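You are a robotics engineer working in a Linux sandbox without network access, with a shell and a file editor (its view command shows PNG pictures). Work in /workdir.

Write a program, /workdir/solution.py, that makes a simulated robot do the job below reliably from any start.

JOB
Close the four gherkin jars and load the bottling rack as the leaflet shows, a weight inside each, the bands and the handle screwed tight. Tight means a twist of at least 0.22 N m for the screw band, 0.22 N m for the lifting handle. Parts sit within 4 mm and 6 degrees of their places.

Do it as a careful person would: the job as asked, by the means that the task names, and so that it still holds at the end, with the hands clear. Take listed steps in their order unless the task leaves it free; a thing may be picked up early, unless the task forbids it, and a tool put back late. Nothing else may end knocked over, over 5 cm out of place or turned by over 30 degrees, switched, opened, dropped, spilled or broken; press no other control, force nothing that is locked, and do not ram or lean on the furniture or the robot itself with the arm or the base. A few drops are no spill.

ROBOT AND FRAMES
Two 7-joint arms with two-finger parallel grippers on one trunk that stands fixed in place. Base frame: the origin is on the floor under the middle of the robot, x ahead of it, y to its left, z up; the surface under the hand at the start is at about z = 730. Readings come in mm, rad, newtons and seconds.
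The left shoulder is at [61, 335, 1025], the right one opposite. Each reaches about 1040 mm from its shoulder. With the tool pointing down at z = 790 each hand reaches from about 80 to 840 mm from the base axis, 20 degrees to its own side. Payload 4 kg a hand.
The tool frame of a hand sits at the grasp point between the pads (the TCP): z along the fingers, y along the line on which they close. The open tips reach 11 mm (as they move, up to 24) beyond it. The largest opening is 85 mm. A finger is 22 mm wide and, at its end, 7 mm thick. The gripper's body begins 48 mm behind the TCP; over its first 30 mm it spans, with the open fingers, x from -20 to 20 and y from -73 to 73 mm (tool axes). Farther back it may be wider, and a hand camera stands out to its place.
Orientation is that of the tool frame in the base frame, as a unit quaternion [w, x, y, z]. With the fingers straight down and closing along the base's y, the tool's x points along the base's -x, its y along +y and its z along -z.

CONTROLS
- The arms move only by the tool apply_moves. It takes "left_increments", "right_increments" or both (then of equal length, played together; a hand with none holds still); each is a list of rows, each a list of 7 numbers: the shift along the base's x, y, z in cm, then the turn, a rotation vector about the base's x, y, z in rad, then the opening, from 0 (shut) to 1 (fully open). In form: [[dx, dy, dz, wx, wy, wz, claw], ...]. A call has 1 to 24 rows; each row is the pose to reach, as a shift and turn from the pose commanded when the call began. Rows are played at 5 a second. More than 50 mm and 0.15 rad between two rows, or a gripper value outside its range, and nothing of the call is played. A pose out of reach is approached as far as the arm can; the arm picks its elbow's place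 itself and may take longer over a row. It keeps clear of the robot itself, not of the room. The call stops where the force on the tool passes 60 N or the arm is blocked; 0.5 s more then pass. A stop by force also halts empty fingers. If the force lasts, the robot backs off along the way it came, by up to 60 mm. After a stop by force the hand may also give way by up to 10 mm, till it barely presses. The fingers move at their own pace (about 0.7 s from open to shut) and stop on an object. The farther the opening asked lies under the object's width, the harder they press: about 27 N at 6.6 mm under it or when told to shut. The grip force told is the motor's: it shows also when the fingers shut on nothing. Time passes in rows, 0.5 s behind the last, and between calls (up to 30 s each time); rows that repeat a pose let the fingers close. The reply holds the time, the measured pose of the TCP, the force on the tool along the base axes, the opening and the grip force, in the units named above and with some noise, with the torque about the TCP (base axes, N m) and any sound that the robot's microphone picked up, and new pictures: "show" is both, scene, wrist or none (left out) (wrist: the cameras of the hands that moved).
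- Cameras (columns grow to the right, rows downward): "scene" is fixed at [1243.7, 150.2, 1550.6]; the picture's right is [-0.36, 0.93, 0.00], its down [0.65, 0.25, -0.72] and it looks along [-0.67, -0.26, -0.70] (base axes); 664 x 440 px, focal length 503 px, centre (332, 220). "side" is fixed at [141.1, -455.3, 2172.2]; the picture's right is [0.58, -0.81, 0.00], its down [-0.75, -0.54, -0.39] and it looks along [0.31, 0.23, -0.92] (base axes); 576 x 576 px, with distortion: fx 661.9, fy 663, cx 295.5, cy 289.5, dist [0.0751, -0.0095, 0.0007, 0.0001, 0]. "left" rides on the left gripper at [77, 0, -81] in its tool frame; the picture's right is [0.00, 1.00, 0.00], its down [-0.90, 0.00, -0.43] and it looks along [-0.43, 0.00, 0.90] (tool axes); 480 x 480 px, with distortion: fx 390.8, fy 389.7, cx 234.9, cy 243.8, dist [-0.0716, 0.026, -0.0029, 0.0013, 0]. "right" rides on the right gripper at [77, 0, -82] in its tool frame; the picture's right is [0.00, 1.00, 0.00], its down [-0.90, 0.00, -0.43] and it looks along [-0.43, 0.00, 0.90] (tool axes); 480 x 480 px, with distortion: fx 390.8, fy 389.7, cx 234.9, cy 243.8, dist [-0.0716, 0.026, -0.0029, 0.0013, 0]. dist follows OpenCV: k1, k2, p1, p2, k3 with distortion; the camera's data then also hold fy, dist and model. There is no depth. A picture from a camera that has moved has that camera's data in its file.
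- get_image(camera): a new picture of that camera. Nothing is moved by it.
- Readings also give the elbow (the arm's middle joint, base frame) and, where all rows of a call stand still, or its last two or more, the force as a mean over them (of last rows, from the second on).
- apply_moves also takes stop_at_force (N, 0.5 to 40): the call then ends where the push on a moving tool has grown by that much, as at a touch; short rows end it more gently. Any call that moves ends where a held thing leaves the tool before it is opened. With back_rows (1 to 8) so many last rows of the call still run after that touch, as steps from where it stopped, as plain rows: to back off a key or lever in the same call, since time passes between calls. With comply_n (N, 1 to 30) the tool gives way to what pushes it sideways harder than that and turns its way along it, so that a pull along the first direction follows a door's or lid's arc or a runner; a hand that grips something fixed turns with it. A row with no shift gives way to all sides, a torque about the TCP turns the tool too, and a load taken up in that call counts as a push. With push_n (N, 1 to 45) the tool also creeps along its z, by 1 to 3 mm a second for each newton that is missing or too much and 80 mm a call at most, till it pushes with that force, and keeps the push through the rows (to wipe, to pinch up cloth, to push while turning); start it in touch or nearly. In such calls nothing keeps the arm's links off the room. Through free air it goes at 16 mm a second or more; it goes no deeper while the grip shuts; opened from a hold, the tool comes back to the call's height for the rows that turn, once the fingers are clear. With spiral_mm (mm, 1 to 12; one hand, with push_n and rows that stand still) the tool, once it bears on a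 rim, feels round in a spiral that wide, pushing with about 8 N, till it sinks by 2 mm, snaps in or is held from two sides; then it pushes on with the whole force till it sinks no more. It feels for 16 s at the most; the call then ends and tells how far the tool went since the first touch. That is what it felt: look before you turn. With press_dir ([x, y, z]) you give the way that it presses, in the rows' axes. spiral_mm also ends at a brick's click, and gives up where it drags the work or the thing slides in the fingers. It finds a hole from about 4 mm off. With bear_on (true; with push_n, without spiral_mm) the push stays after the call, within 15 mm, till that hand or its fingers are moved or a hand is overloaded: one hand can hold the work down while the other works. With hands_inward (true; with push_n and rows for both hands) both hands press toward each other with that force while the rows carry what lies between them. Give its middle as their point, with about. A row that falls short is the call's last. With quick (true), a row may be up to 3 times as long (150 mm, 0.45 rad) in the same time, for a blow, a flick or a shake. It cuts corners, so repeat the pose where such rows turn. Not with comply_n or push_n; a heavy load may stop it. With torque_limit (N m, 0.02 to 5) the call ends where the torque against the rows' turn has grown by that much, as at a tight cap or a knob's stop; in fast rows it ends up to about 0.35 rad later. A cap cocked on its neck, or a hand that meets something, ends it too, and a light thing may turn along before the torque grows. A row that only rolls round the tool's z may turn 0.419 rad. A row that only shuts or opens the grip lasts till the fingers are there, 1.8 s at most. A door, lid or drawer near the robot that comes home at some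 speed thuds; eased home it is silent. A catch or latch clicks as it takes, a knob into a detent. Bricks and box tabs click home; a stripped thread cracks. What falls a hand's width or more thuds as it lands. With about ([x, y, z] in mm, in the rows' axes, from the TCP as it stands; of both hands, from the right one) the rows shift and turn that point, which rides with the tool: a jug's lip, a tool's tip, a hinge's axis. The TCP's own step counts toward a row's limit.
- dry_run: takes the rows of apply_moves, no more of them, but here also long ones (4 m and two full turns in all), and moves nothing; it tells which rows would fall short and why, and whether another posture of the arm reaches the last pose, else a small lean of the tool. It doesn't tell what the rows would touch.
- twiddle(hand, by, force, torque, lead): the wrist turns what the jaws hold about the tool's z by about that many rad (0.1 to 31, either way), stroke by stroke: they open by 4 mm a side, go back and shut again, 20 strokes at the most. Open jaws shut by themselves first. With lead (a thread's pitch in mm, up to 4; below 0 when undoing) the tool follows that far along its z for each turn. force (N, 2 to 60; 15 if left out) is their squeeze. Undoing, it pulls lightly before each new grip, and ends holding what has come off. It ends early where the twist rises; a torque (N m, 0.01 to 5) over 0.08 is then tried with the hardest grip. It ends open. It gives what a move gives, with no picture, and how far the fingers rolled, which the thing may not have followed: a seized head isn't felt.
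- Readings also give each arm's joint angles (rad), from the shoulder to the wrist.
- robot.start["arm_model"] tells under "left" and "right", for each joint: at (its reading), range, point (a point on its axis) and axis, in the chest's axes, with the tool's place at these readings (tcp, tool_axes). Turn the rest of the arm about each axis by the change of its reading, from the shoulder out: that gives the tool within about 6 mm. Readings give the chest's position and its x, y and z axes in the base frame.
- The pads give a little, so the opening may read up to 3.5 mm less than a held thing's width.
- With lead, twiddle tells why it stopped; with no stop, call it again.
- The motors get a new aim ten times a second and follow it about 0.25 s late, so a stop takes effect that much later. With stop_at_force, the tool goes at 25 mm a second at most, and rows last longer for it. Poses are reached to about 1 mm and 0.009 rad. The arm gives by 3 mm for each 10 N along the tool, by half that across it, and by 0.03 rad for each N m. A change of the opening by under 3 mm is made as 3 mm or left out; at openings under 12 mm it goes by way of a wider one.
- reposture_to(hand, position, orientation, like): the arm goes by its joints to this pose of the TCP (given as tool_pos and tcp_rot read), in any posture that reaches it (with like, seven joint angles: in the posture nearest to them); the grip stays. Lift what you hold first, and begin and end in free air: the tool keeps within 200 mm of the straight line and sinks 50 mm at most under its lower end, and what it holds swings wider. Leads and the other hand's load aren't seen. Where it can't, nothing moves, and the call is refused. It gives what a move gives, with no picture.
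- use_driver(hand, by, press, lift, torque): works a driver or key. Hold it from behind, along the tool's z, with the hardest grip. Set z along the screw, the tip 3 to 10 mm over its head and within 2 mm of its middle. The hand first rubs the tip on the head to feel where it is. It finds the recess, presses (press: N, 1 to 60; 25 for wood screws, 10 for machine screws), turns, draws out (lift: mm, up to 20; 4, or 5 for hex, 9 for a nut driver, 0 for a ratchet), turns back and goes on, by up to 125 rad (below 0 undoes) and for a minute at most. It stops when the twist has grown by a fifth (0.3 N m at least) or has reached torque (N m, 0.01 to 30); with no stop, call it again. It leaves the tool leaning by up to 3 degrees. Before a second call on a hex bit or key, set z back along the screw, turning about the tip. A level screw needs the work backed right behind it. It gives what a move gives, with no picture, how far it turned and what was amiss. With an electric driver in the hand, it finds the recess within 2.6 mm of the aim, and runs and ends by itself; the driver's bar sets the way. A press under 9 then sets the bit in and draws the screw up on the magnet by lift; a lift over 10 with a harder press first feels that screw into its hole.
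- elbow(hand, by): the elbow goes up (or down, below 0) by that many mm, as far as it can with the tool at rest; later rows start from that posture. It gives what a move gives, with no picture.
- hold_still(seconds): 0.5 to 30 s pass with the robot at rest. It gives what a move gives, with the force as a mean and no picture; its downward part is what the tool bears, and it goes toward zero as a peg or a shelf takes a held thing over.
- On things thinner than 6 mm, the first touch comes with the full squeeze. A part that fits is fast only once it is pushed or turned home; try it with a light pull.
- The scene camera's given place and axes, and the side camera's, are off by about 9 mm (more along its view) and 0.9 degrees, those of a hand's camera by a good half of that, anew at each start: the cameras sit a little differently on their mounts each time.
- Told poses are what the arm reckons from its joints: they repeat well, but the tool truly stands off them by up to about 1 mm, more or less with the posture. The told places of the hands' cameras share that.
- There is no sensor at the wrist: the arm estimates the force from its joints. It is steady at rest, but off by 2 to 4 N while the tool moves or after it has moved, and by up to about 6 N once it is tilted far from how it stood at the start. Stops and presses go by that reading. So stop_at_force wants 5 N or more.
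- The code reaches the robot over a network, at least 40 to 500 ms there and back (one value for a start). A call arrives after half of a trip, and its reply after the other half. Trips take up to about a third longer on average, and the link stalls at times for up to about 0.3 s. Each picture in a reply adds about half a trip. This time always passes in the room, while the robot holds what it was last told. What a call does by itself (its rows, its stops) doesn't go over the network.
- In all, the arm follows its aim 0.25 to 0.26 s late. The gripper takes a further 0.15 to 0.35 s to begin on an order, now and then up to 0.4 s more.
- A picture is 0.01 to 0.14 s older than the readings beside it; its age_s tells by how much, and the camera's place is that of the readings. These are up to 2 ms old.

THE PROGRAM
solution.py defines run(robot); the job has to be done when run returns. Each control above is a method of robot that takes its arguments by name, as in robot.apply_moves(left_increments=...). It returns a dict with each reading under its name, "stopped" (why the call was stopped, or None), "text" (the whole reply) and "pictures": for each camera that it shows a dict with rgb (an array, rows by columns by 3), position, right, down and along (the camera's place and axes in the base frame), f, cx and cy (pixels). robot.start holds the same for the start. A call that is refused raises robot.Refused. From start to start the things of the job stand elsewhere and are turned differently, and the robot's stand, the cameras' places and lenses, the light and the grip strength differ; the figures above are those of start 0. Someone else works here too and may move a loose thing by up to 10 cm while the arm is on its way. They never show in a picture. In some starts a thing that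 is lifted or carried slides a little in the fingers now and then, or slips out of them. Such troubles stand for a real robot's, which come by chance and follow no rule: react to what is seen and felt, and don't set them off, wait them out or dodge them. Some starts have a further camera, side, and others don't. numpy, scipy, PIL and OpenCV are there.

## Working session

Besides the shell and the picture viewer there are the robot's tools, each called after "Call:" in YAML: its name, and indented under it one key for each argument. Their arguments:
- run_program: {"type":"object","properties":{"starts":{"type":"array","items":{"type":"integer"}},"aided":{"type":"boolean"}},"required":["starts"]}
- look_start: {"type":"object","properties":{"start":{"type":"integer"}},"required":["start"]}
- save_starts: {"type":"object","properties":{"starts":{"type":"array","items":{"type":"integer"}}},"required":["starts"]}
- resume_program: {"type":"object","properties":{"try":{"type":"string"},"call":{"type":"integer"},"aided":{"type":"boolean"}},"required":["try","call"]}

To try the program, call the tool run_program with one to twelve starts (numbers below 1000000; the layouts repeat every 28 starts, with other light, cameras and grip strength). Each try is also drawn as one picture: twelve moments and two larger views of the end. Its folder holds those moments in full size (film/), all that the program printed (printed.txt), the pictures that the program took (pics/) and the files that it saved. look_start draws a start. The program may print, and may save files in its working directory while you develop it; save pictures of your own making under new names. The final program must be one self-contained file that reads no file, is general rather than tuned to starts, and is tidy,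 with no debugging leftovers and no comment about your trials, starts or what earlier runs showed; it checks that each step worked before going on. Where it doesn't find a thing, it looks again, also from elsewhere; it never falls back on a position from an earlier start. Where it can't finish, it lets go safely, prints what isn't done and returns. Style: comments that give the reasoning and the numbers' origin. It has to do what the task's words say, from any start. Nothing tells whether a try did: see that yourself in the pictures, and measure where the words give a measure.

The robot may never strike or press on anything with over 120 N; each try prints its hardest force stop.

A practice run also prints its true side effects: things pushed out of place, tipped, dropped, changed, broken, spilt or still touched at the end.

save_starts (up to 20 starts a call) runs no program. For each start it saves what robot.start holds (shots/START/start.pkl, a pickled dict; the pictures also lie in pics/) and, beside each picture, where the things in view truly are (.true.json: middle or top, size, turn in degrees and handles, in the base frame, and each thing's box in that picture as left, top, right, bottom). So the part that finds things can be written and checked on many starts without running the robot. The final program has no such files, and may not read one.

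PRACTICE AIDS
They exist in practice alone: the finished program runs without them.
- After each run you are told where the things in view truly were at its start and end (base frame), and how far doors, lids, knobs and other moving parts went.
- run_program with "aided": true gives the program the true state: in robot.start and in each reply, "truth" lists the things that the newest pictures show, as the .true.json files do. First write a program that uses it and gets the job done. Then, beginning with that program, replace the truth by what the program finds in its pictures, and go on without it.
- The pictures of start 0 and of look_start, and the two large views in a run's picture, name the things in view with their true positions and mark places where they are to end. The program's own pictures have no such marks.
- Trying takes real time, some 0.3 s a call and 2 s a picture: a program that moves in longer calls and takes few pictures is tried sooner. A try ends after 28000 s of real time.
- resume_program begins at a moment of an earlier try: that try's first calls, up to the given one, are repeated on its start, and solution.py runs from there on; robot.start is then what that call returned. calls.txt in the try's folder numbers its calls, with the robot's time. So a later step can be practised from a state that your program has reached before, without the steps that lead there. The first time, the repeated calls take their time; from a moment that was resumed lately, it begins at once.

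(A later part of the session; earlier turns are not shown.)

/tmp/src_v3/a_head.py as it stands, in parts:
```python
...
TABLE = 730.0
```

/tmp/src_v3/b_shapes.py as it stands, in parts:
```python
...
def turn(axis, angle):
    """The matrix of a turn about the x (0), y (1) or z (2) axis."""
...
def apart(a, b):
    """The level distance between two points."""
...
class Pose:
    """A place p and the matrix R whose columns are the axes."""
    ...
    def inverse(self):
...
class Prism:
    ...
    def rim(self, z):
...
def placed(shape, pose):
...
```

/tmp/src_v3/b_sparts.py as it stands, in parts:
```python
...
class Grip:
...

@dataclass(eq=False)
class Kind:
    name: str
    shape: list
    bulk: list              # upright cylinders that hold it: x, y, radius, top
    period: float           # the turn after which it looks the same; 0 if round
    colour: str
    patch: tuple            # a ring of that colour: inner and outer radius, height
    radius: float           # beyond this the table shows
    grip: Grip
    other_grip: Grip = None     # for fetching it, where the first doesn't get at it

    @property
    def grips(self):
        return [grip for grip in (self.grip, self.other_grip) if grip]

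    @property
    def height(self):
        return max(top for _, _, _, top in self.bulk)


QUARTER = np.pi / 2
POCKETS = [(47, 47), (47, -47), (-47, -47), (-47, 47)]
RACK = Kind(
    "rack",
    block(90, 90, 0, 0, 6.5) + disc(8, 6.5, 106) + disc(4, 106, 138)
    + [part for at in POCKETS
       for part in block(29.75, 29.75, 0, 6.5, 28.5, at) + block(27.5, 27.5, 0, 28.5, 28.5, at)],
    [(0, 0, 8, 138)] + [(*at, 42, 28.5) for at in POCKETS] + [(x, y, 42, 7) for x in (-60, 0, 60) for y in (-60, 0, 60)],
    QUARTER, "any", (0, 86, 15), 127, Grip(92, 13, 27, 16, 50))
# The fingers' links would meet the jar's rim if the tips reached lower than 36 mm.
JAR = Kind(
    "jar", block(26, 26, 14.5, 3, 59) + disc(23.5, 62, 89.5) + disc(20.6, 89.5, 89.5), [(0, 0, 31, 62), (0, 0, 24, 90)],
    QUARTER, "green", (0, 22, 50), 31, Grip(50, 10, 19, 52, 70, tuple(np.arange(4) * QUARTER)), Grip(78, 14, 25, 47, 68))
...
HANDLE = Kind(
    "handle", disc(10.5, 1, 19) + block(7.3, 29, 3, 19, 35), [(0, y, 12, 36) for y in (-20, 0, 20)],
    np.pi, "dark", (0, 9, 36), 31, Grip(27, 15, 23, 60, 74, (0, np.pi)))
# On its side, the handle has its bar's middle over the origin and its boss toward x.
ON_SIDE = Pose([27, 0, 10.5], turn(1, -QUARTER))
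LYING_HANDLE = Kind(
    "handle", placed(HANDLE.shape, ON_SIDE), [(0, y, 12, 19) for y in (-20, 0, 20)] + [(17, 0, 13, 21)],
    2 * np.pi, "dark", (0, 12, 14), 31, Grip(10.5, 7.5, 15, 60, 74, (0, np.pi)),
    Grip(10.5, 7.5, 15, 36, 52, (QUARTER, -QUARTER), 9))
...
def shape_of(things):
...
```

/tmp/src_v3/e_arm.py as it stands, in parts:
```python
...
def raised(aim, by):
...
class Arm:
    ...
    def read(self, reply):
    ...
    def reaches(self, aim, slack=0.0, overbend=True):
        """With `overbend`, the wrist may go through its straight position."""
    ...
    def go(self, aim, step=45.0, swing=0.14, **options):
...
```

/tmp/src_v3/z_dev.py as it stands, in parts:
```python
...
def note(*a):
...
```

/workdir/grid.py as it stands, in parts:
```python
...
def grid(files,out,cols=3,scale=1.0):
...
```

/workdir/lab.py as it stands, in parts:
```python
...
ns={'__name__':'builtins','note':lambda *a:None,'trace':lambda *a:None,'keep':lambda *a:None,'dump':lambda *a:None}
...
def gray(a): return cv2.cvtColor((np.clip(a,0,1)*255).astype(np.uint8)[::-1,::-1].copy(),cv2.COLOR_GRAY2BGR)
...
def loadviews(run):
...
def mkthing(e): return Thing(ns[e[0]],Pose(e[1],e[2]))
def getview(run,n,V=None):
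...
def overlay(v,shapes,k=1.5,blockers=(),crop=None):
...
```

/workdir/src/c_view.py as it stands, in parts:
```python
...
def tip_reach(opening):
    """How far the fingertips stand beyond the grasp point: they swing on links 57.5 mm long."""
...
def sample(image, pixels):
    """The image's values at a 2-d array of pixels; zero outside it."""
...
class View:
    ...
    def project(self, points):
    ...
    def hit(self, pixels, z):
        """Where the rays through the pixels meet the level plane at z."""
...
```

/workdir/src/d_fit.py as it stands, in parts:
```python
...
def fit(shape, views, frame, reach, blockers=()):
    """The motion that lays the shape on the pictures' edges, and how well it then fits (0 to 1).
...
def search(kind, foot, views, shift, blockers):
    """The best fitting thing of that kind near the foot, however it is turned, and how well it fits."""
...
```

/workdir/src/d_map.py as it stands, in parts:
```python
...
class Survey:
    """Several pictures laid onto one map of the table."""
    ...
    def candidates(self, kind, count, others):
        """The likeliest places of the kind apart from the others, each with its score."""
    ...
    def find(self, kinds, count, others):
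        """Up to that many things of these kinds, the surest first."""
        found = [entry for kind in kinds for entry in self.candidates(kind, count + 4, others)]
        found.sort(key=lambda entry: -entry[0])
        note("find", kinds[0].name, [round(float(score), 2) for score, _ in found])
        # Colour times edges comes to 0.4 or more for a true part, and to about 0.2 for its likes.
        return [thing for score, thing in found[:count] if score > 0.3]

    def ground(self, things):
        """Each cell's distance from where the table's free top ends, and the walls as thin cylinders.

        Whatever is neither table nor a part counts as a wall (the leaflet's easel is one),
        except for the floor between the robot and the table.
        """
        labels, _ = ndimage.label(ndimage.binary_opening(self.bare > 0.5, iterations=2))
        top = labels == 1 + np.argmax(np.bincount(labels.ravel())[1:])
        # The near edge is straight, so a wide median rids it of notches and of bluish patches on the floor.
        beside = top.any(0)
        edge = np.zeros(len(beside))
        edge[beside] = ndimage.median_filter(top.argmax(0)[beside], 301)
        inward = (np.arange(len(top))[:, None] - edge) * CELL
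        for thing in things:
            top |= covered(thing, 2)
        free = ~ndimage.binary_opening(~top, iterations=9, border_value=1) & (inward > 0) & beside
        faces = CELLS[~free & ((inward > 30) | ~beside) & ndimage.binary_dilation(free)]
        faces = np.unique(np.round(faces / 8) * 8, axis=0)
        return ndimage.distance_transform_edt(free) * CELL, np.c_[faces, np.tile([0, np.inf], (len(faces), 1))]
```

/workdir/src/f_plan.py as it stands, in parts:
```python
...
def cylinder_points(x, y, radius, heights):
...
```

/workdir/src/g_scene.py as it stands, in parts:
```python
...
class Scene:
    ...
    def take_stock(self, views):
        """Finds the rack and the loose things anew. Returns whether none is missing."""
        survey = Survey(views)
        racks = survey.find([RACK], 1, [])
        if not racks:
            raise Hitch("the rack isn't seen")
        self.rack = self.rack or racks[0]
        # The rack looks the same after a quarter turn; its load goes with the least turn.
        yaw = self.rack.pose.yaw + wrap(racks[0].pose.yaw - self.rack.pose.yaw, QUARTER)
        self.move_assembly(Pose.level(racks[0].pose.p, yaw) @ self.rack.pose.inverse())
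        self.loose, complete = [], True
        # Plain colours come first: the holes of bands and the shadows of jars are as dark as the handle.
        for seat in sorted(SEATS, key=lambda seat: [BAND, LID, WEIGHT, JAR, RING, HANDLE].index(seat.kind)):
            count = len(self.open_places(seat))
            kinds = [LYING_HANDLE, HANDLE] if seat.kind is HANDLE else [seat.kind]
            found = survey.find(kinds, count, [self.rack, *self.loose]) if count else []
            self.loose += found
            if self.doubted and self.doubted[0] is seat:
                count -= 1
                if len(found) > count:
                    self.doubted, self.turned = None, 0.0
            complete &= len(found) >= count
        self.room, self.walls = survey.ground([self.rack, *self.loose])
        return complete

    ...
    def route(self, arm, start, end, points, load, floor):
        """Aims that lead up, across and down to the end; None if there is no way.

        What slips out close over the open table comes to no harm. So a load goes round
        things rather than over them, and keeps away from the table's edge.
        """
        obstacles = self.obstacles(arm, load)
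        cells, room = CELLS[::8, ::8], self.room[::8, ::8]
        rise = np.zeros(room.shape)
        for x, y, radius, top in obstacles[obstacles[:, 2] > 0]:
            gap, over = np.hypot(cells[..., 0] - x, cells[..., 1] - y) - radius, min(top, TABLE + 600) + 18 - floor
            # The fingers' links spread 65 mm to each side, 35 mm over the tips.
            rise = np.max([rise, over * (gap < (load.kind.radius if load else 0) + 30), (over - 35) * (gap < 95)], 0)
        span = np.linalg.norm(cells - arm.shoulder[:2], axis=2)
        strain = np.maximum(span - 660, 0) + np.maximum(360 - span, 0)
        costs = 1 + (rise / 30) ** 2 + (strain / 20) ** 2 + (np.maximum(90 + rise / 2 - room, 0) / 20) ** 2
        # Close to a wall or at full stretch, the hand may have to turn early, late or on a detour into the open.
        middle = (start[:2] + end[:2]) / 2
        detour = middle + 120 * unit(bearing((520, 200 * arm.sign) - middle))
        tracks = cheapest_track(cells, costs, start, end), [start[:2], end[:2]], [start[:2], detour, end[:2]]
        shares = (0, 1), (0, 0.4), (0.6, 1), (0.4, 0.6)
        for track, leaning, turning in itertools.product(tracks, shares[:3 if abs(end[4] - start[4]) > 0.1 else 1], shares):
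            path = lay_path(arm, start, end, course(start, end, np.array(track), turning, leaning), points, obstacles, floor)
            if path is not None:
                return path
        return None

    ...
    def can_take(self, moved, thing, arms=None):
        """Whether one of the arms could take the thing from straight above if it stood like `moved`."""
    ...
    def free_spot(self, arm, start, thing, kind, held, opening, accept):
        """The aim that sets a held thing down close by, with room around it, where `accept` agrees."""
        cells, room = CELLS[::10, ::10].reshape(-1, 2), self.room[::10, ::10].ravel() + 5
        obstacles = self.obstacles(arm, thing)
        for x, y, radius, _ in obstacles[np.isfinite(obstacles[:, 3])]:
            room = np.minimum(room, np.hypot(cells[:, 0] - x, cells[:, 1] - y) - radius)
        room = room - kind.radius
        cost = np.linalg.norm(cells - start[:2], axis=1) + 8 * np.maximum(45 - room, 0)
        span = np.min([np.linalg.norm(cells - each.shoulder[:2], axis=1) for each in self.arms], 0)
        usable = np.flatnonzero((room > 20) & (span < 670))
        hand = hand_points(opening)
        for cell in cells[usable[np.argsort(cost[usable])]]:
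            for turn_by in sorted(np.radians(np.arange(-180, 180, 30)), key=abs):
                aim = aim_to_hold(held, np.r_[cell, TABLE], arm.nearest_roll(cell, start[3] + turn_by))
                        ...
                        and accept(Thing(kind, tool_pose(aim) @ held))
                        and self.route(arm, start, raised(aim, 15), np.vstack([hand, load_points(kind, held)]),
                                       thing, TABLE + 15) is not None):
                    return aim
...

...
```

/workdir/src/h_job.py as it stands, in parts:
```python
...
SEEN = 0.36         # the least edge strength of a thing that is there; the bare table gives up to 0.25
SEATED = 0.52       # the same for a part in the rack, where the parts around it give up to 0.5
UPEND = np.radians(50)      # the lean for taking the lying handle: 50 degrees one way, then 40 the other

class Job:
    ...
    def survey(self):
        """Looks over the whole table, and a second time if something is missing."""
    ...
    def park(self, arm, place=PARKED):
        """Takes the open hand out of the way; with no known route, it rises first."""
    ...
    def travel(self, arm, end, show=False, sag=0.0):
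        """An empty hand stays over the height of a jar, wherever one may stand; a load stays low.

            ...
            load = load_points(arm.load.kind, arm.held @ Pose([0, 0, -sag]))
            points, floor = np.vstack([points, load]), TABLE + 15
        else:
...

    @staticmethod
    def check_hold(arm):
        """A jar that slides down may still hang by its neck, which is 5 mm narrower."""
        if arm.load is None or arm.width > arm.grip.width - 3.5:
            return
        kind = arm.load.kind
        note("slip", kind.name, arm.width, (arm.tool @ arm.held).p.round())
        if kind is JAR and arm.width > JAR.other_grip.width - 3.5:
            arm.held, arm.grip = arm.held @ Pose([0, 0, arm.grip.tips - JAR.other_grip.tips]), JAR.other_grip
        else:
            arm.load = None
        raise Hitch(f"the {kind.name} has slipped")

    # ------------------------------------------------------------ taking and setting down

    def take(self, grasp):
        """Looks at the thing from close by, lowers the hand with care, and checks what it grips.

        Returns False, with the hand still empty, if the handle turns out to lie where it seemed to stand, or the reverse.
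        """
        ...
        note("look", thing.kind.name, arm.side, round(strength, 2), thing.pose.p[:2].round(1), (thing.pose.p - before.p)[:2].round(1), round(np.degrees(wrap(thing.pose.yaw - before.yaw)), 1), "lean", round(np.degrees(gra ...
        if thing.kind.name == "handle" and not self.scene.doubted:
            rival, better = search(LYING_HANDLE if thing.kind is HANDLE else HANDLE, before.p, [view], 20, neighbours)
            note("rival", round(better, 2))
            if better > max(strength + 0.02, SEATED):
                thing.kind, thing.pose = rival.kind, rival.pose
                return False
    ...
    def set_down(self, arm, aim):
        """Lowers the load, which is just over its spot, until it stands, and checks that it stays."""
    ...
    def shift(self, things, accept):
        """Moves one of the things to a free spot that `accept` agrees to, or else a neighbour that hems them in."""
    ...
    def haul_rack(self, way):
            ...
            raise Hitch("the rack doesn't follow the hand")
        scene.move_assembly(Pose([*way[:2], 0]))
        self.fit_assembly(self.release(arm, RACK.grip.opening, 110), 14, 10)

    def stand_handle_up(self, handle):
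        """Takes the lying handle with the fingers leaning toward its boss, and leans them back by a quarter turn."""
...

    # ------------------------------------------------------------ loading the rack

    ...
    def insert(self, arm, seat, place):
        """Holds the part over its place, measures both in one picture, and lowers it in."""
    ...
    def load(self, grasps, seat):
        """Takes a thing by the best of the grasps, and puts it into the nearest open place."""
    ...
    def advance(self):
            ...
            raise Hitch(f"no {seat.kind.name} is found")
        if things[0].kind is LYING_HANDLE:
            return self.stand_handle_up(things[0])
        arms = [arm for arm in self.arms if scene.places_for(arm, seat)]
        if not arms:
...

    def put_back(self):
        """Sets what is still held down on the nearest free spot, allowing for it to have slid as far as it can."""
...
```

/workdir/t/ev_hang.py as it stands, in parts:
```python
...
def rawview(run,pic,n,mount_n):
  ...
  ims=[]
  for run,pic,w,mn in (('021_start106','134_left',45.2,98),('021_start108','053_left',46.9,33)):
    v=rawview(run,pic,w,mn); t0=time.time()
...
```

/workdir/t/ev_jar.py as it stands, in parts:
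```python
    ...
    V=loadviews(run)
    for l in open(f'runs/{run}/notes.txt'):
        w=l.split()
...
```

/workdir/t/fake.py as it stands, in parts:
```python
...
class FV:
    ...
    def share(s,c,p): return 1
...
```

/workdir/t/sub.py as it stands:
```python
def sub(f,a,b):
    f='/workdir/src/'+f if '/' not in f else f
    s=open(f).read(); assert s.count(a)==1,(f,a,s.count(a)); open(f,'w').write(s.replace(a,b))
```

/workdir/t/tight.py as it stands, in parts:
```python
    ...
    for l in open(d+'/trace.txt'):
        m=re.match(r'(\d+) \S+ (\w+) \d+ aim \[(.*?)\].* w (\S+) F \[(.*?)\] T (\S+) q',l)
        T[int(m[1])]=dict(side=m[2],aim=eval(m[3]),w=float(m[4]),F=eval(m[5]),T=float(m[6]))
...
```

View /tmp/g.png

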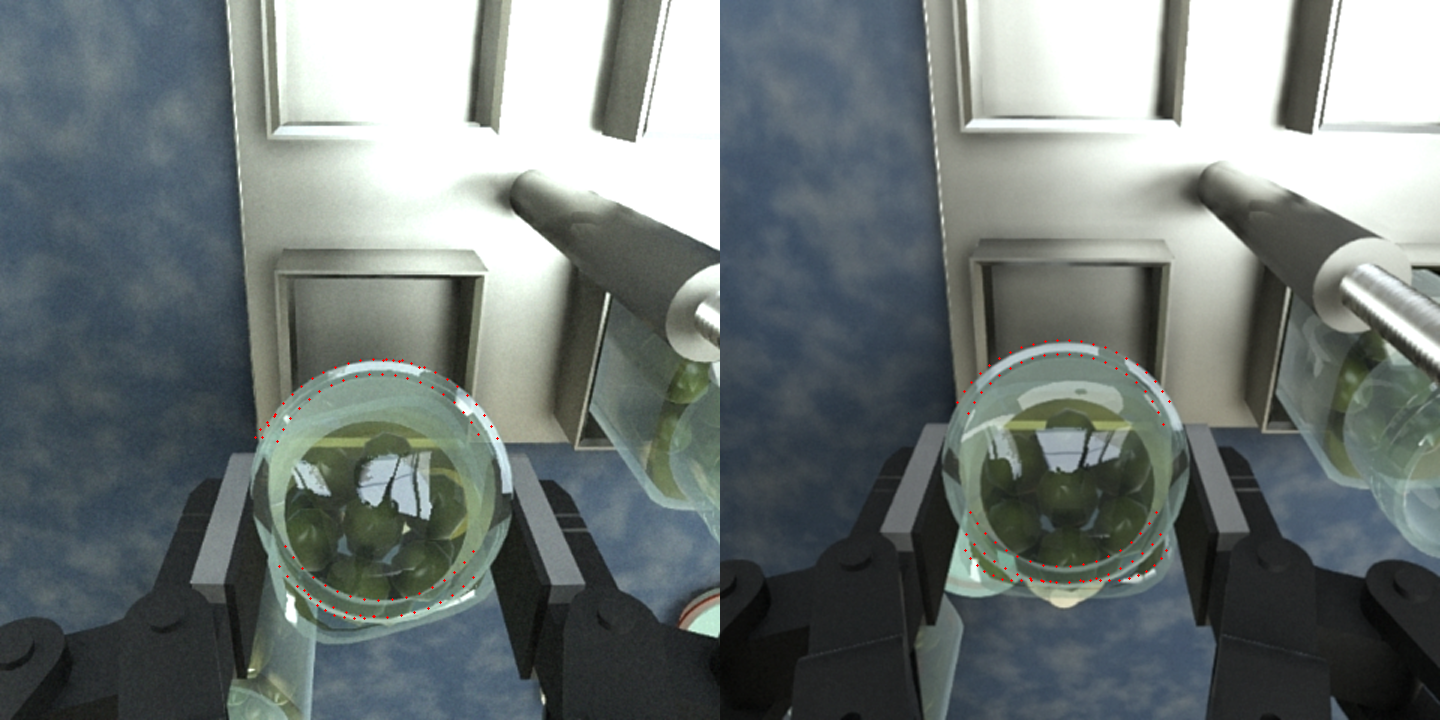

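```bash
cd /workdir; cat > /tmp/ed.py <<'EOF'
import sys; sys.path.insert(0,'t')
from sub import sub
P='b_sparts.py'
sub(P,'''    other_grip: Grip = None     # for fetching it, where the first doesn't get at it
''','''    other_grip: Grip = None     # for fetching it, where the first doesn't get at it
    standing: "Kind" = None     # for a part on its side: the same part upright,
    on_side: Pose = None        # and that one's pose in this one's frame
''')
sub(P,'''        return max(top for _, _, _, top in self.bulk)

''','''        return max(top for _, _, _, top in self.bulk)

    @property
    def lift(self):
        """It is carried this high: should it slip out, it falls little, yet the fingers don't drag it along."""
        return max(self.height - self.grip.tips + 4, 15)


def lying(kind, middle, rest, bulk, patch, radius, *grips):
    """A part on its side, its foot toward x and its axis `rest` over the table, `middle` up from the foot."""
    pose = Pose([middle, 0, rest], turn(1, -QUARTER))
    return Kind(kind.name, placed(kind.shape, pose), bulk, 2 * np.pi, kind.colour, patch, radius, *grips,
                standing=kind, on_side=pose)

''')
s=open('src/'+P).read()
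a=s.index("# On its side, the handle"); b=s.index("@dataclass(eq=False)\nclass Thing")
s=s[:a]+'''LYING_HANDLE = lying(
    HANDLE, 27, 10.5, [(0, y, 12, 19) for y in (-20, 0, 20)] + [(17, 0, 13, 21)], (0, 12, 14), 31,
    Grip(10.5, 7.5, 15, 60, 74, (0, np.pi)), Grip(10.5, 7.5, 15, 36, 52, (QUARTER, -QUARTER), 9))
# A jar lies only after a fall. It is taken near its shoulder, where the palm stays clear of its rim.
LYING_JAR = lying(
    JAR, 36, 26, [(-32, 0, 30, 50), (-8, 0, 30, 52), (16, 0, 33, 52)], (0, 20, 30), 58,
    Grip(28, 12, 20, 52, 70, (0, np.pi), -10))
# Where a part may stand or lie, the likelier comes first.
POSTURES = {"jar": [JAR, LYING_JAR], "handle": [LYING_HANDLE, HANDLE]}


'''+s[b:]
open('src/'+P,'w').write(s)

M='d_map.py'
sub(M,'''        """Up to that many things of these kinds, the surest first."""
        found = [entry for kind in kinds for entry in self.candidates(kind, count + 4, others)]
        found.sort(key=lambda entry: -entry[0])
        note("find", kinds[0].name, [round(float(score), 2) for score, _ in found])
        # Colour times edges comes to 0.4 or more for a true part, and to about 0.2 for its likes.
        return [thing for score, thing in found[:count] if score > 0.3]
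''','''        """Up to that many things, the surest first. A later kind is sought only while some are missing."""
        found = []
        for kind in kinds:
            missing = count - len(found)
            if missing:
                scored = sorted(self.candidates(kind, missing + 4, others + found), key=lambda entry: -entry[0])
                note("find", kind.name, bool(kind.standing), [round(float(score), 2) for score, _ in scored])
                # Colour times edges comes to 0.4 or more for a true part, and to about 0.2 for its likes.
                found += [thing for score, thing in scored[:missing] if score > 0.3]
        return found
''')
G='g_scene.py'
sub(G,'''            kinds = [LYING_HANDLE, HANDLE] if seat.kind is HANDLE else [seat.kind]
            found = survey.find(kinds, count, [self.rack, *self.loose]) if count else []
''','''            found = survey.find(POSTURES.get(seat.kind.name, [seat.kind]), count, [self.rack, *self.loose])
''')
sub(G,'''        rise = np.zeros(room.shape)
''','''        rise, level = np.zeros(room.shape), TABLE + 15 if load else floor
''')
sub(G,"min(top, TABLE + 600) + 18 - floor","min(top, TABLE + 600) + 18 - level")
sub(G,"thing, TABLE + 15) is not None","thing, TABLE + kind.lift) is not None")
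J='h_job.py'
sub(J,"points, floor = np.vstack([points, load]), TABLE + 15","points, floor = np.vstack([points, load]), TABLE + arm.load.kind.lift - sag * (arm.load.kind is JAR)")
sub(J,"UPEND = np.radians(50)      # the lean for taking the lying handle:","UPEND = np.radians(50)      # the lean for taking a lying part:")
s=open('src/'+J).read()
a=s.index("    def stand_handle_up"); b=s.index("    # ------------------------------------------------------------ loading the rack")
s=s[:a]+'''    def stand_up(self, thing):
        """Takes a lying part with the fingers leaning toward its foot, and leans them back by a quarter turn."""
        scene, kind = self.scene, thing.kind

        def grasps(moved):
            # A wrist that is bent backward would wind itself over in the swing.
            return [grasp for grasp in scene.grasps(moved, kind.grip, UPEND, turns=[np.pi], instead_of=thing)
                    if grasp.arm.reaches(grasp.aim, overbend=False)]

        for grasp in sorted(grasps(thing), key=lambda grasp: -grasp.merit):
            aim = scene.free_spot(grasp.arm, grasp.aim, thing, kind.standing, grasp.held @ kind.on_side,
                                  kind.grip.opening, lambda moved: scene.can_take(moved, thing))
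            if aim is not None:
                break
        else:
            return self.shift([thing], lambda moved, _: any(grasp.merit > 5 for grasp in grasps(moved)))
        arm = grasp.arm
        if self.take(grasp):
            thing.kind, arm.held = kind.standing, arm.held @ kind.on_side
            self.travel(arm, raised(aim, 15))
            self.set_down(arm, aim)

'''+s[b:]
open('src/'+J,'w').write(s)
sub(J,'''        if things[0].kind is LYING_HANDLE:
            return self.stand_handle_up(things[0])
''','''        for thing in things:
            if thing.kind.standing:
                return self.stand_up(thing)
''')
sub(J,'''        if thing.kind.name == "handle" and not self.scene.doubted:
            rival, better = search(LYING_HANDLE if thing.kind is HANDLE else HANDLE, before.p, [view], 20, neighbours)
            note("rival", round(better, 2))
            if better > max(strength + 0.02, SEATED):
''','''        for kind in POSTURES.get(thing.kind.name, []):
            if kind is thing.kind or self.scene.doubted:
                continue
            rival, better = search(kind, before.p, [view], 22, neighbours)
            note("rival", round(better, 2))
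            if better > max(strength + 0.02, 0.48):
''')
sub(J,"if the handle turns out to lie where it seemed to stand, or the reverse.","if the thing turns out to lie though it seemed to stand, or the reverse.")
sub(J,'''    def put_back(self):''','''    @staticmethod
    def fit_hang(arm):
        """Measures how far a jar has swung that hangs by its neck."""
        view, neck = arm.view(), Pose([0, 0, -JAR.other_grip.height])
        pinch = Pose(arm.tool([0, 0, tip_reach(arm.width) - 8]), turn(2, arm.tool.yaw))
        starts = [pinch @ Pose(R=turn(1, tilt) @ turn(2, yaw)) @ neck
                  for tilt in np.radians(np.arange(-60, 61, 15)) for yaw in np.radians([0, 30, 60])]
        fits = [fit(placed(JAR.shape, start), [view], pinch, (10, 0, 12, 0, 9, 0)) for start in starts]
        (change, strength), start = max(zip(fits, starts), key=lambda found: found[0][1])
        note("hang", round(strength, 2), round(np.degrees((change @ start).lean)), (pinch.inverse() @ change @ start)([0, 0, 78]).round(1))
        if strength > SEEN:
            arm.held = arm.tool.inverse() @ change @ start

    def put_back(self):''')
sub(J,'''            kind = arm.load.kind
            aim = self.scene.free_spot(''','''            kind = arm.load.kind
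            if arm.grip is JAR.other_grip:
                self.fit_hang(arm)
            aim = self.scene.free_spot(''')
EOF
python3 /tmp/ed.py; cat > t/ev_lying.py <<'EOF'
from lab import *
import re
ns['note']=lambda *a: print('   ',*a) if a[1]=='jar' else None
for run,lo,hi,cnt in (('021_start106',106,123,3),('021_start106',160,177,3),('021_start108',42,57,3),('021_start108',74,90,3)):
    V=loadviews(run); vs=[getview(run,n,V) for n in V if lo<n<=hi]
    st=V[max(n for n in V if n<=hi+2)]['state']; t0=time.time()
    others=[mkthing(e) for e in st['assembly'][:1]+st['loose'] if e[0] in('RACK','BAND','LID','WEIGHT')]
    f=Survey(vs).find([JAR,LYING_JAR],cnt,others)
    print(run,len(vs),[(bool(t.kind.standing),*t.pose.p[:2].round().tolist(),round(np.degrees(t.pose.yaw))) for t in f],'%.0fs'%(time.time()-t0))
print('close')
ims=[]
for run,n in (('021_start106',105),('021_start106',179),('021_start108',40)):
    v=getview(run,n); p=v.hit([240,220],TABLE+30)[0]; p[2]=TABLE
    st=v.d['state']; t=min((mkthing(e) for e in st['loose'] if e[0]=='JAR'),key=lambda t:apart(t.pose.p,v.tool.p))
    r=[search(k,np.r_[t.pose.p[:2],TABLE],[v],22,[]) for k in (JAR,LYING_JAR)]
    print(run,n,[(round(s,2),(x.pose.p-t.pose.p).round()) for x,s in r]); ims.append(overlay(v,[(r[1][0].shape,(0,0,255),[])],1))
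grid.grid(ims,'/tmp/g.png',3)
R=[]
for run in ('021_start35','021_start102','021_start103','021_start104','020_start25','020_start100'):
    V=loadviews(run)
    for l in open(f'runs/{run}/notes.txt'):
        w=l.split()
        if w[2]=='look' and w[3]=='jar':
            v=getview(run,int(w[0]),V); st=v.d['state']; xy=[float(x) for x in re.search(r'\[(.*?)\]',l)[1].split()]
            nb=shape_of(o for o in map(mkthing,st['loose']+st['assembly']) if 20<apart(o.pose.p,xy)<160)
            R.append((float(w[5]),round(float(search(LYING_JAR,np.r_[xy,TABLE],[v],22,nb)[1]),2)))
print(sorted(R,key=lambda r:r[0]-r[1])[:12])
EOF
PYTHONPATH=$PYTHONPATH:/workdir python3 t/ev_lying.py
```

```text
    find jar False [0.54, 0.49, 0.3, 0.18, 0.17, 0.17, 0.17]
    find jar True [0.44, 0.19, 0.18, 0.16, 0.12]
021_start106 12 [(False, 660.0, 139.0, 25), (False, 789.0, 352.0, 70), (True, 611.0, 247.0, 90)] 2s
    find jar False [0.55, 0.44, 0.33, 0.28, 0.17, 0.0, 0.0]
021_start106 12 [(False, 660.0, 140.0, 28), (False, 789.0, 353.0, -18), (False, 610.0, 256.0, 1)] 1s
    find jar False [0.38, 0.26, 0.23, 0.14, 0.12, 0.11, 0.1]
    find jar True [0.44, 0.41, 0.14, 0.13, 0.13, 0.0]
021_start108 12 [(False, 752.0, 163.0, 80), (True, 795.0, 265.0, -123), (True, 440.0, -137.0, 80)] 2s
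    find jar False [0.52, 0.46, 0.26, 0.21, 0.21, 0.0, 0.0]
    find jar True [0.43, 0.23, 0.17, 0.12, 0.0]
021_start108 12 [(False, 790.0, 256.0, 53), (False, 752.0, 160.0, 5), (True, 440.0, -137.0, 80)] 2s
close
021_start106 105 [(np.float64(0.37), array([12., -1.,  0.])), (np.float64(0.6), array([11.,  6.,  0.]))]
021_start106 179 [(np.float64(0.42), array([  2., -19.,   0.])), (np.float64(0.58), array([  1., -10.,  -0.]))]
021_start108 40 [(np.float64(0.41), array([-1., -7.,  0.])), (np.float64(0.59), array([0., 1., 0.]))]
[(0.57, 0.43), (0.61, 0.47), (0.56, 0.42), (0.54, 0.39), (0.64, 0.48), (0.56, 0.4), (0.58, 0.4), (0.61, 0.43), (0.59, 0.4), (0.59, 0.4), (0.62, 0.43), (0.6, 0.41)]
```

View /tmp/g.png

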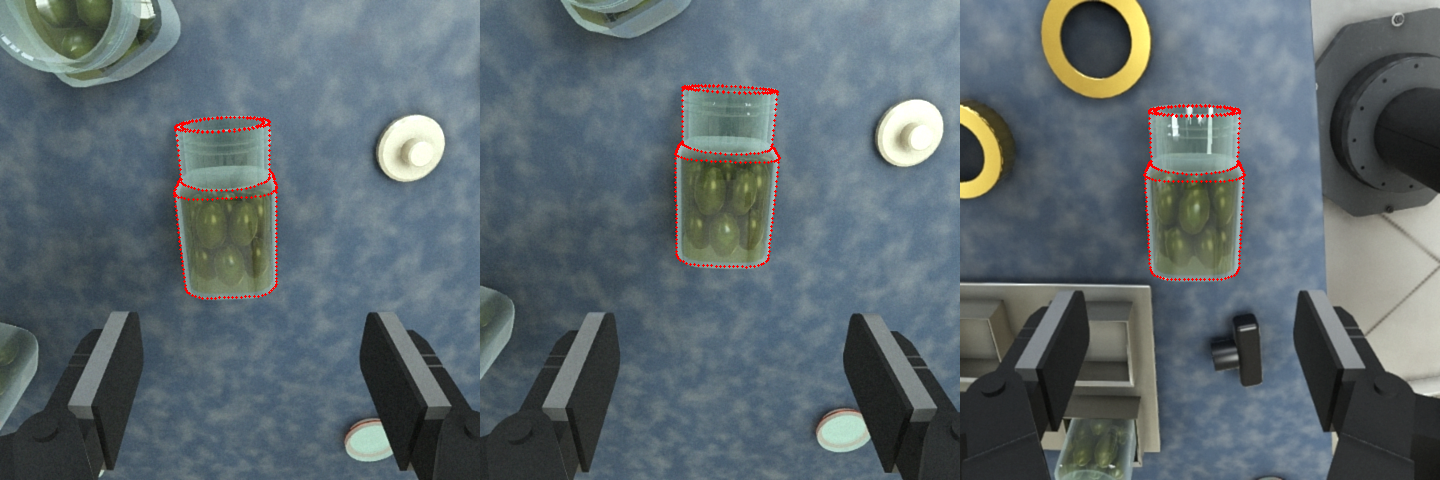

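```bash
cd /workdir; python3 - <<'EOF'
import sys; sys.path.insert(0,'t')
from sub import sub
sub('g_scene.py',"            complete &= len(found) >= count\n","            complete &= sum(thing.kind is not LYING_JAR for thing in found) >= count\n")
sub('g_scene.py',"Returns whether none is missing.","Returns whether none is missing, and no jar seems to lie.")
EOF
cat t/exp.sh; cat > /tmp/x.py <<'EOF'


def run(robot):
    job = Job(robot); sc = job.scene
    for a in job.arms:
        a.claw = 80; a.go(raised(a.aim, max(1000 - a.aim[2], 0)))
    job.survey()
    print([(t.kind.name, bool(t.kind.standing), t.pose.p.round()) for t in sc.loose if t.kind.name == "jar"])
    jar = next(t for t in sc.loose if t.kind is LYING_JAR)
    for _ in range(4):
        if jar.kind is LYING_JAR:
            job.stand_up(jar)
    print("stood", jar.kind is JAR, jar.pose.p.round())
    g = max(sc.grasps(jar, JAR.other_grip, 0), key=lambda g: g.merit)
    job.take(g); g.arm.go(raised(g.arm.aim, 40))
    job.put_back()
    job.park(job.busy)
    print(open("notes.txt").read()[-1500:])
EOF
sh t/exp.sh /tmp/x.py; sed -n 38,46p runs/021_start108/calls.txt
```

```text
#!/bin/bash
# exp.sh file : solution = library + the run() in file
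cd /workdir; python3 build.py >/dev/null; cat $1 >> solution.py
38 129.0 s apply_moves
39 130.3 s apply_moves
40 132.1 s apply_moves
41 133.5 s apply_moves
42 134.9 s apply_moves
43 140.7 s apply_moves
44 141.8 s apply_moves
45 143.6 s apply_moves
46 147.6 s apply_moves
```

Call:
resume_program:
  try: "runs/021_start106"
  call: 109

```text
start 106: the program ran to its end; ended at 517 s after 66 calls; force stops 0; side effects: none; picture: runs/022_start106/film.png
truly, at the start (base frame, mm): bottling rack middle [610.0, -50.0, 799.0], turned -90.0 degrees; square gherkin jar middle [466.0, 53.0, 775.0], turned -153.0 degrees; pickle weight middle [550.0, 156.0, 740.0], turned 38.0 degrees; glass lid middle [419.0, -80.0, 736.0], turned -161.0 degrees; square gherkin jar middle [788.0, 353.0, 775.0], turned 161.0 degrees; pickle weight middle [391.0, 88.0, 740.0], turned 72.0 degrees; glass lid middle [443.0, 168.0, 736.0], turned 90.0 degrees; square gherkin jar middle [413.0, 296.0, 775.0], turned -24.0 degrees; pickle weight middle [575.0, 90.0, 740.0], turned 174.0 degrees; glass lid middle [758.0, 479.0, 736.0], turned 80.0 degrees; square gherkin jar middle [607.0, 299.0, 775.0], turned 147.0 degrees; pickle weight middle [872.0, 83.0, 740.0], turned -108.0 degrees; glass lid middle [500.0, 461.0, 736.0], turned 78.0 degrees; hold-down ring middle [477.0, -331.0, 739.0], turned 103.0 degrees; screw band middle [717.0, -240.0, 741.0], turned 157.0 degrees; screw band middle [687.0, -341.0, 741.0], turned 21.0 degrees
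truly, at the end (base frame, mm): bottling rack middle [550.0, -30.0, 799.0], turned -93.0 degrees; square gherkin jar middle [659.0, 139.0, 775.0], turned -153.0 degrees; pickle weight middle [579.0, 89.0, 740.0], turned 61.0 degrees; glass lid middle [419.0, -80.0, 736.0], turned -161.0 degrees; square gherkin jar middle [788.0, 353.0, 775.0], turned 161.0 degrees; pickle weight middle [391.0, 88.0, 740.0], turned 72.0 degrees; glass lid middle [443.0, 168.0, 736.0], turned 90.0 degrees; square gherkin jar middle [506.0, 19.0, 782.0], turned -3.0 degrees; pickle weight middle [504.0, 214.0, 740.0], turned 174.0 degrees; glass lid middle [758.0, 479.0, 736.0], turned 80.0 degrees; square gherkin jar middle [599.0, 299.0, 775.0], turned 61.0 degrees; pickle weight middle [872.0, 83.0, 740.0], turned -108.0 degrees; glass lid middle [500.0, 461.0, 736.0], turned 78.0 degrees; hold-down ring middle [477.0, -331.0, 739.0], turned 103.0 degrees; screw band middle [717.0, -240.0, 741.0], turned 157.0 degrees; screw band middle [687.0, -341.0, 741.0], turned 21.0 degrees
[('jar', False, array([789., 353., 730.])), ('jar', False, array([660., 139., 730.])), ('jar', True, array([610., 245., 730.]))]
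stood True [600. 299. 730.]
, 0.09]
24 391 find jar True [0.47, 0.15, 0.14, 0.11, 0.08]
24 391 find ring False [0.77, 0.09, 0.09, 0.08, 0.07]
24 391 find handle True [0.59, 0.14, 0.1]
38 442 find rack False [0.59, 0.18, 0.12, 0.1, 0.08]
38 442 find band False [0.77, 0.74, 0.66, 0.63]
38 442 find lid False [0.74, 0.71, 0.68, 0.64, 0.13, 0.13, 0.12, 0.09]
38 442 find weight False [0.71, 0.7, 0.69, 0.61, 0.11, 0.11, 0.1, 0.1]
38 442 find jar False [0.54, 0.53, 0.24, 0.16, 0.16, 0.13, 0.12, 0.1]
38 442 find jar True [0.46, 0.16, 0.13, 0.11, 0.11, 0.09]
38 442 find ring False [0.77, 0.1, 0.09, 0.08, 0.05]
38 442 find handle True [0.59]
38 442 scene [('rack', 550, -30), ('band', 687, -341), ('band', 717, -240), ('band', 624, -480), ('band', 490, -480), ('lid', 443, 167), ('lid', 420, -80), ('lid', 500, 460), ('lid', 758, 479), ('weight', 580, 89), ('weight', 505, 213), ('weight', 872, 83), ('weight', 392, 87), ('jar', 789, 353), ('jar', 660, 139), ('jar', 610, 245), ('ring', 478, -331), ('handle', 415, -178)] cpu 23
38 442 elbow left 0.463 [ 0.1 -0.5 -0.4]
40 460 look jar left 0.6 [610.6 245. ] [ 0.2 -0.4] -0.1 lean 0 merit 5.6
40 460 rival 0.32
46 472 down jar 0.63 [-0.   0.1] 0.3
48 480 look jar left 0.63 [600.4 320.1] [0.4 0. ] 0.4 lean 50 merit 5.4
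48 480 rival 0.44
54 495 down jar 0.55 [-0.2 -0.7] -0.6
54 495 elbow left 0.326 [ 0.3 -0.4 -3.9]
55 501 look jar left 0.65 [600.3 299.4] [-0.   0.1] 1.4 lean 0 merit 8.5
55 501 rival 0.43
58 507 hang 0.53 0 [-0.7  0.   7.6]
62 515 down jar 0.64 [-0.7 -1.4] 0.6
```

Call:
resume_program:
  try: "runs/021_start108"
  call: 44

```text
start 108: the program ran to its end; ended at 332 s after 65 calls; force stops 0; side effects: none; picture: runs/023_start108/film.png
truly, at the start (base frame, mm): bottling rack middle [588.0, -8.0, 799.0], turned -11.0 degrees; square gherkin jar middle [751.0, 162.0, 775.0], turned 10.0 degrees; pickle weight middle [537.0, 433.0, 740.0], turned -124.0 degrees; glass lid middle [667.0, 158.0, 736.0], turned -143.0 degrees; square gherkin jar middle [548.0, 539.0, 775.0], turned -42.0 degrees; pickle weight middle [623.0, 285.0, 740.0], turned -128.0 degrees; glass lid middle [549.0, 208.0, 736.0], turned 4.0 degrees; square gherkin jar middle [612.0, 442.0, 775.0], turned 84.0 degrees; pickle weight middle [502.0, 331.0, 740.0], turned -98.0 degrees; glass lid middle [425.0, 181.0, 736.0], turned -111.0 degrees; square gherkin jar middle [790.0, 257.0, 775.0], turned -127.0 degrees; pickle weight middle [749.0, 409.0, 740.0], turned -160.0 degrees; glass lid middle [394.0, 341.0, 736.0], turned -161.0 degrees; hold-down ring middle [494.0, -384.0, 739.0], turned -173.0 degrees; screw band middle [473.0, -233.0, 741.0], turned -109.0 degrees; screw band middle [569.0, -194.0, 741.0], turned -70.0 degrees
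truly, at the end (base frame, mm): bottling rack middle [588.0, -8.0, 799.0], turned -11.0 degrees; square gherkin jar middle [751.0, 162.0, 775.0], turned 10.0 degrees; pickle weight middle [537.0, 433.0, 740.0], turned -124.0 degrees; glass lid middle [705.0, 124.0, 736.0], turned -134.0 degrees; square gherkin jar middle [552.0, 46.0, 782.0], turned -101.0 degrees; pickle weight middle [669.0, 145.0, 740.0], turned -45.0 degrees; glass lid middle [549.0, 208.0, 736.0], turned 4.0 degrees; square gherkin jar middle [612.0, -459.0, 756.0], turned 168.0 degrees; pickle weight middle [502.0, 331.0, 740.0], turned -98.0 degrees; glass lid middle [425.0, 181.0, 736.0], turned -111.0 degrees; square gherkin jar middle [790.0, 257.0, 775.0], turned -127.0 degrees; pickle weight middle [749.0, 409.0, 740.0], turned -160.0 degrees; glass lid middle [394.0, 341.0, 736.0], turned -161.0 degrees; hold-down ring middle [494.0, -384.0, 739.0], turned -173.0 degrees; screw band middle [473.0, -233.0, 741.0], turned -109.0 degrees; screw band middle [569.0, -194.0, 741.0], turned -70.0 degrees
[('jar', False, array([790., 257., 730.])), ('jar', False, array([753., 161., 730.])), ('jar', True, array([ 440., -138.,  730.]))]
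stood True [ 641. -460.  730.]
.08, 0.0]
24 206 find ring False [0.73, 0.11, 0.09, 0.09, 0.07]
24 206 find handle True [0.54, 0.16, 0.12, 0.12, 0.0]
38 256 find rack False [0.6, 0.18, 0.14, 0.08, 0.06]
38 256 find band False [0.73, 0.67, 0.61, 0.53]
38 256 find lid False [0.72, 0.69, 0.68, 0.61, 0.23, 0.16, 0.13, 0.09]
38 256 find weight False [0.71, 0.7, 0.69, 0.57, 0.18, 0.12, 0.11, 0.11]
38 256 find jar False [0.54, 0.49, 0.3, 0.17, 0.14, 0.13, 0.13, 0.13]
38 256 find jar True [0.45, 0.14, 0.14, 0.12, 0.12, 0.1]
38 256 find ring False [0.73, 0.11, 0.09, 0.08, 0.08]
38 256 find handle True [0.58, 0.17, 0.12, 0.12, 0.0]
38 256 scene [('rack', 588, -9), ('band', 659, -347), ('band', 676, -187), ('band', 569, -194), ('band', 473, -232), ('lid', 425, 180), ('lid', 394, 340), ('lid', 549, 207), ('lid', 704, 123), ('weight', 537, 431), ('weight', 502, 330), ('weight', 749, 407), ('weight', 667, 144), ('jar', 790, 257), ('jar', 753, 161), ('jar', 440, -138), ('ring', 494, -383), ('handle', 422, -11)] cpu 24
38 256 elbow right 0.48 [ 0.4  0.  -0.1]
39 273 look jar right 0.55 [ 440.7 -137.7] [ 0.4 -0.1] -0.5 lean 0 merit 7.9
39 273 rival 0.31
45 288 down jar 0.53 [0.7 0.5] 0.4
45 288 elbow right 0.435 [-0.5  0.3  0.3]
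46 292 look jar right 0.54 [ 640.3 -478.7] [-0.4  0.8] 0.1 lean 50 merit 6.1
46 292 rival 0.4
53 310 down jar 0.56 [0.7 0.4] 0.2
54 315 look jar right 0.63 [ 640.  -458.9] [-0.9  0.8] 0.0 lean 0 merit 7.9
54 315 rival 0.45
57 322 hang 0.52 35 [-7.4  0.   8.7]
61 330 down jar 0.43 [-10.5   3. ] 19.4
```

```bash
cd /workdir; cat > t/ev_hang2.py <<'EOF'
from lab import *
sys.path.insert(0,'t'); from ev_hang import rawview
vs=[rawview('021_start106','134_left',45.2,98),rawview('021_start108','053_left',46.9,33),getview('022_start106',58),getview('023_start108',57)]
ims=[]
for v in vs:
    pinch=Pose(v.tool([0,0,tip_reach(47)-8]),turn(2,v.tool.yaw)); res=[]
    for tilt in np.arange(-60,61,15):
      best=None
      for yaw in (0,30,60):
        pose=pinch@Pose(R=turn(1,np.radians(tilt))@turn(2,np.radians(yaw)))@Pose([0,0,-78])
        c,s=fit(placed(JAR.shape,pose),[v],pinch,(10,0,12,0,9,0))
        if best is None or s>best[0]: best=(s,c@pose)
      s,p=best; pts=p(np.vstack([cylinder_points(0,0,r,[10,25,40,55]) for r in (8,16,21)]))
      op=sample(v.open,v.project(pts)[None]).mean()
      res.append((s,p,v.share('green',pts)/max(op,.2)))
    print(' '.join('%d:%.2f/%.2f'%(np.degrees(np.arctan2(*(pinch.inverse()@p).R[[0,2],2])),s,g) for s,p,g in res))
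    b=max(res,key=lambda r:r[0]+.3*r[2])
    im=overlay(v,[(placed(JAR.shape,b[1]),(0,0,255),[])],1); ims+=[im,gray(v.colours['green'][::-1,::-1]*1.0)]
grid.grid(ims[::2]+ims[1::2],'/tmp/g.png',4)
EOF
PYTHONPATH=$PYTHONPATH:/workdir python3 t/ev_hang2.py
```

```text
Traceback (most recent call last):
  File "/workdir/t/ev_hang2.py", line 3, in <module>
    vs=[rawview('021_start106','134_left',45.2,98),rawview('021_start108','053_left',46.9,33),getview('022_start106',58),getview('023_start108',57)]
                                                                                              ~~~~~~~^^^^^^^^^^^^^^^^^^^
  File "/workdir/lab.py", line 47, in getview
    f=min(fs,key=lambda f:abs(int(os.path.basename(f).split('_')[0])-n))
ValueError: min() iterable argument is empty
```

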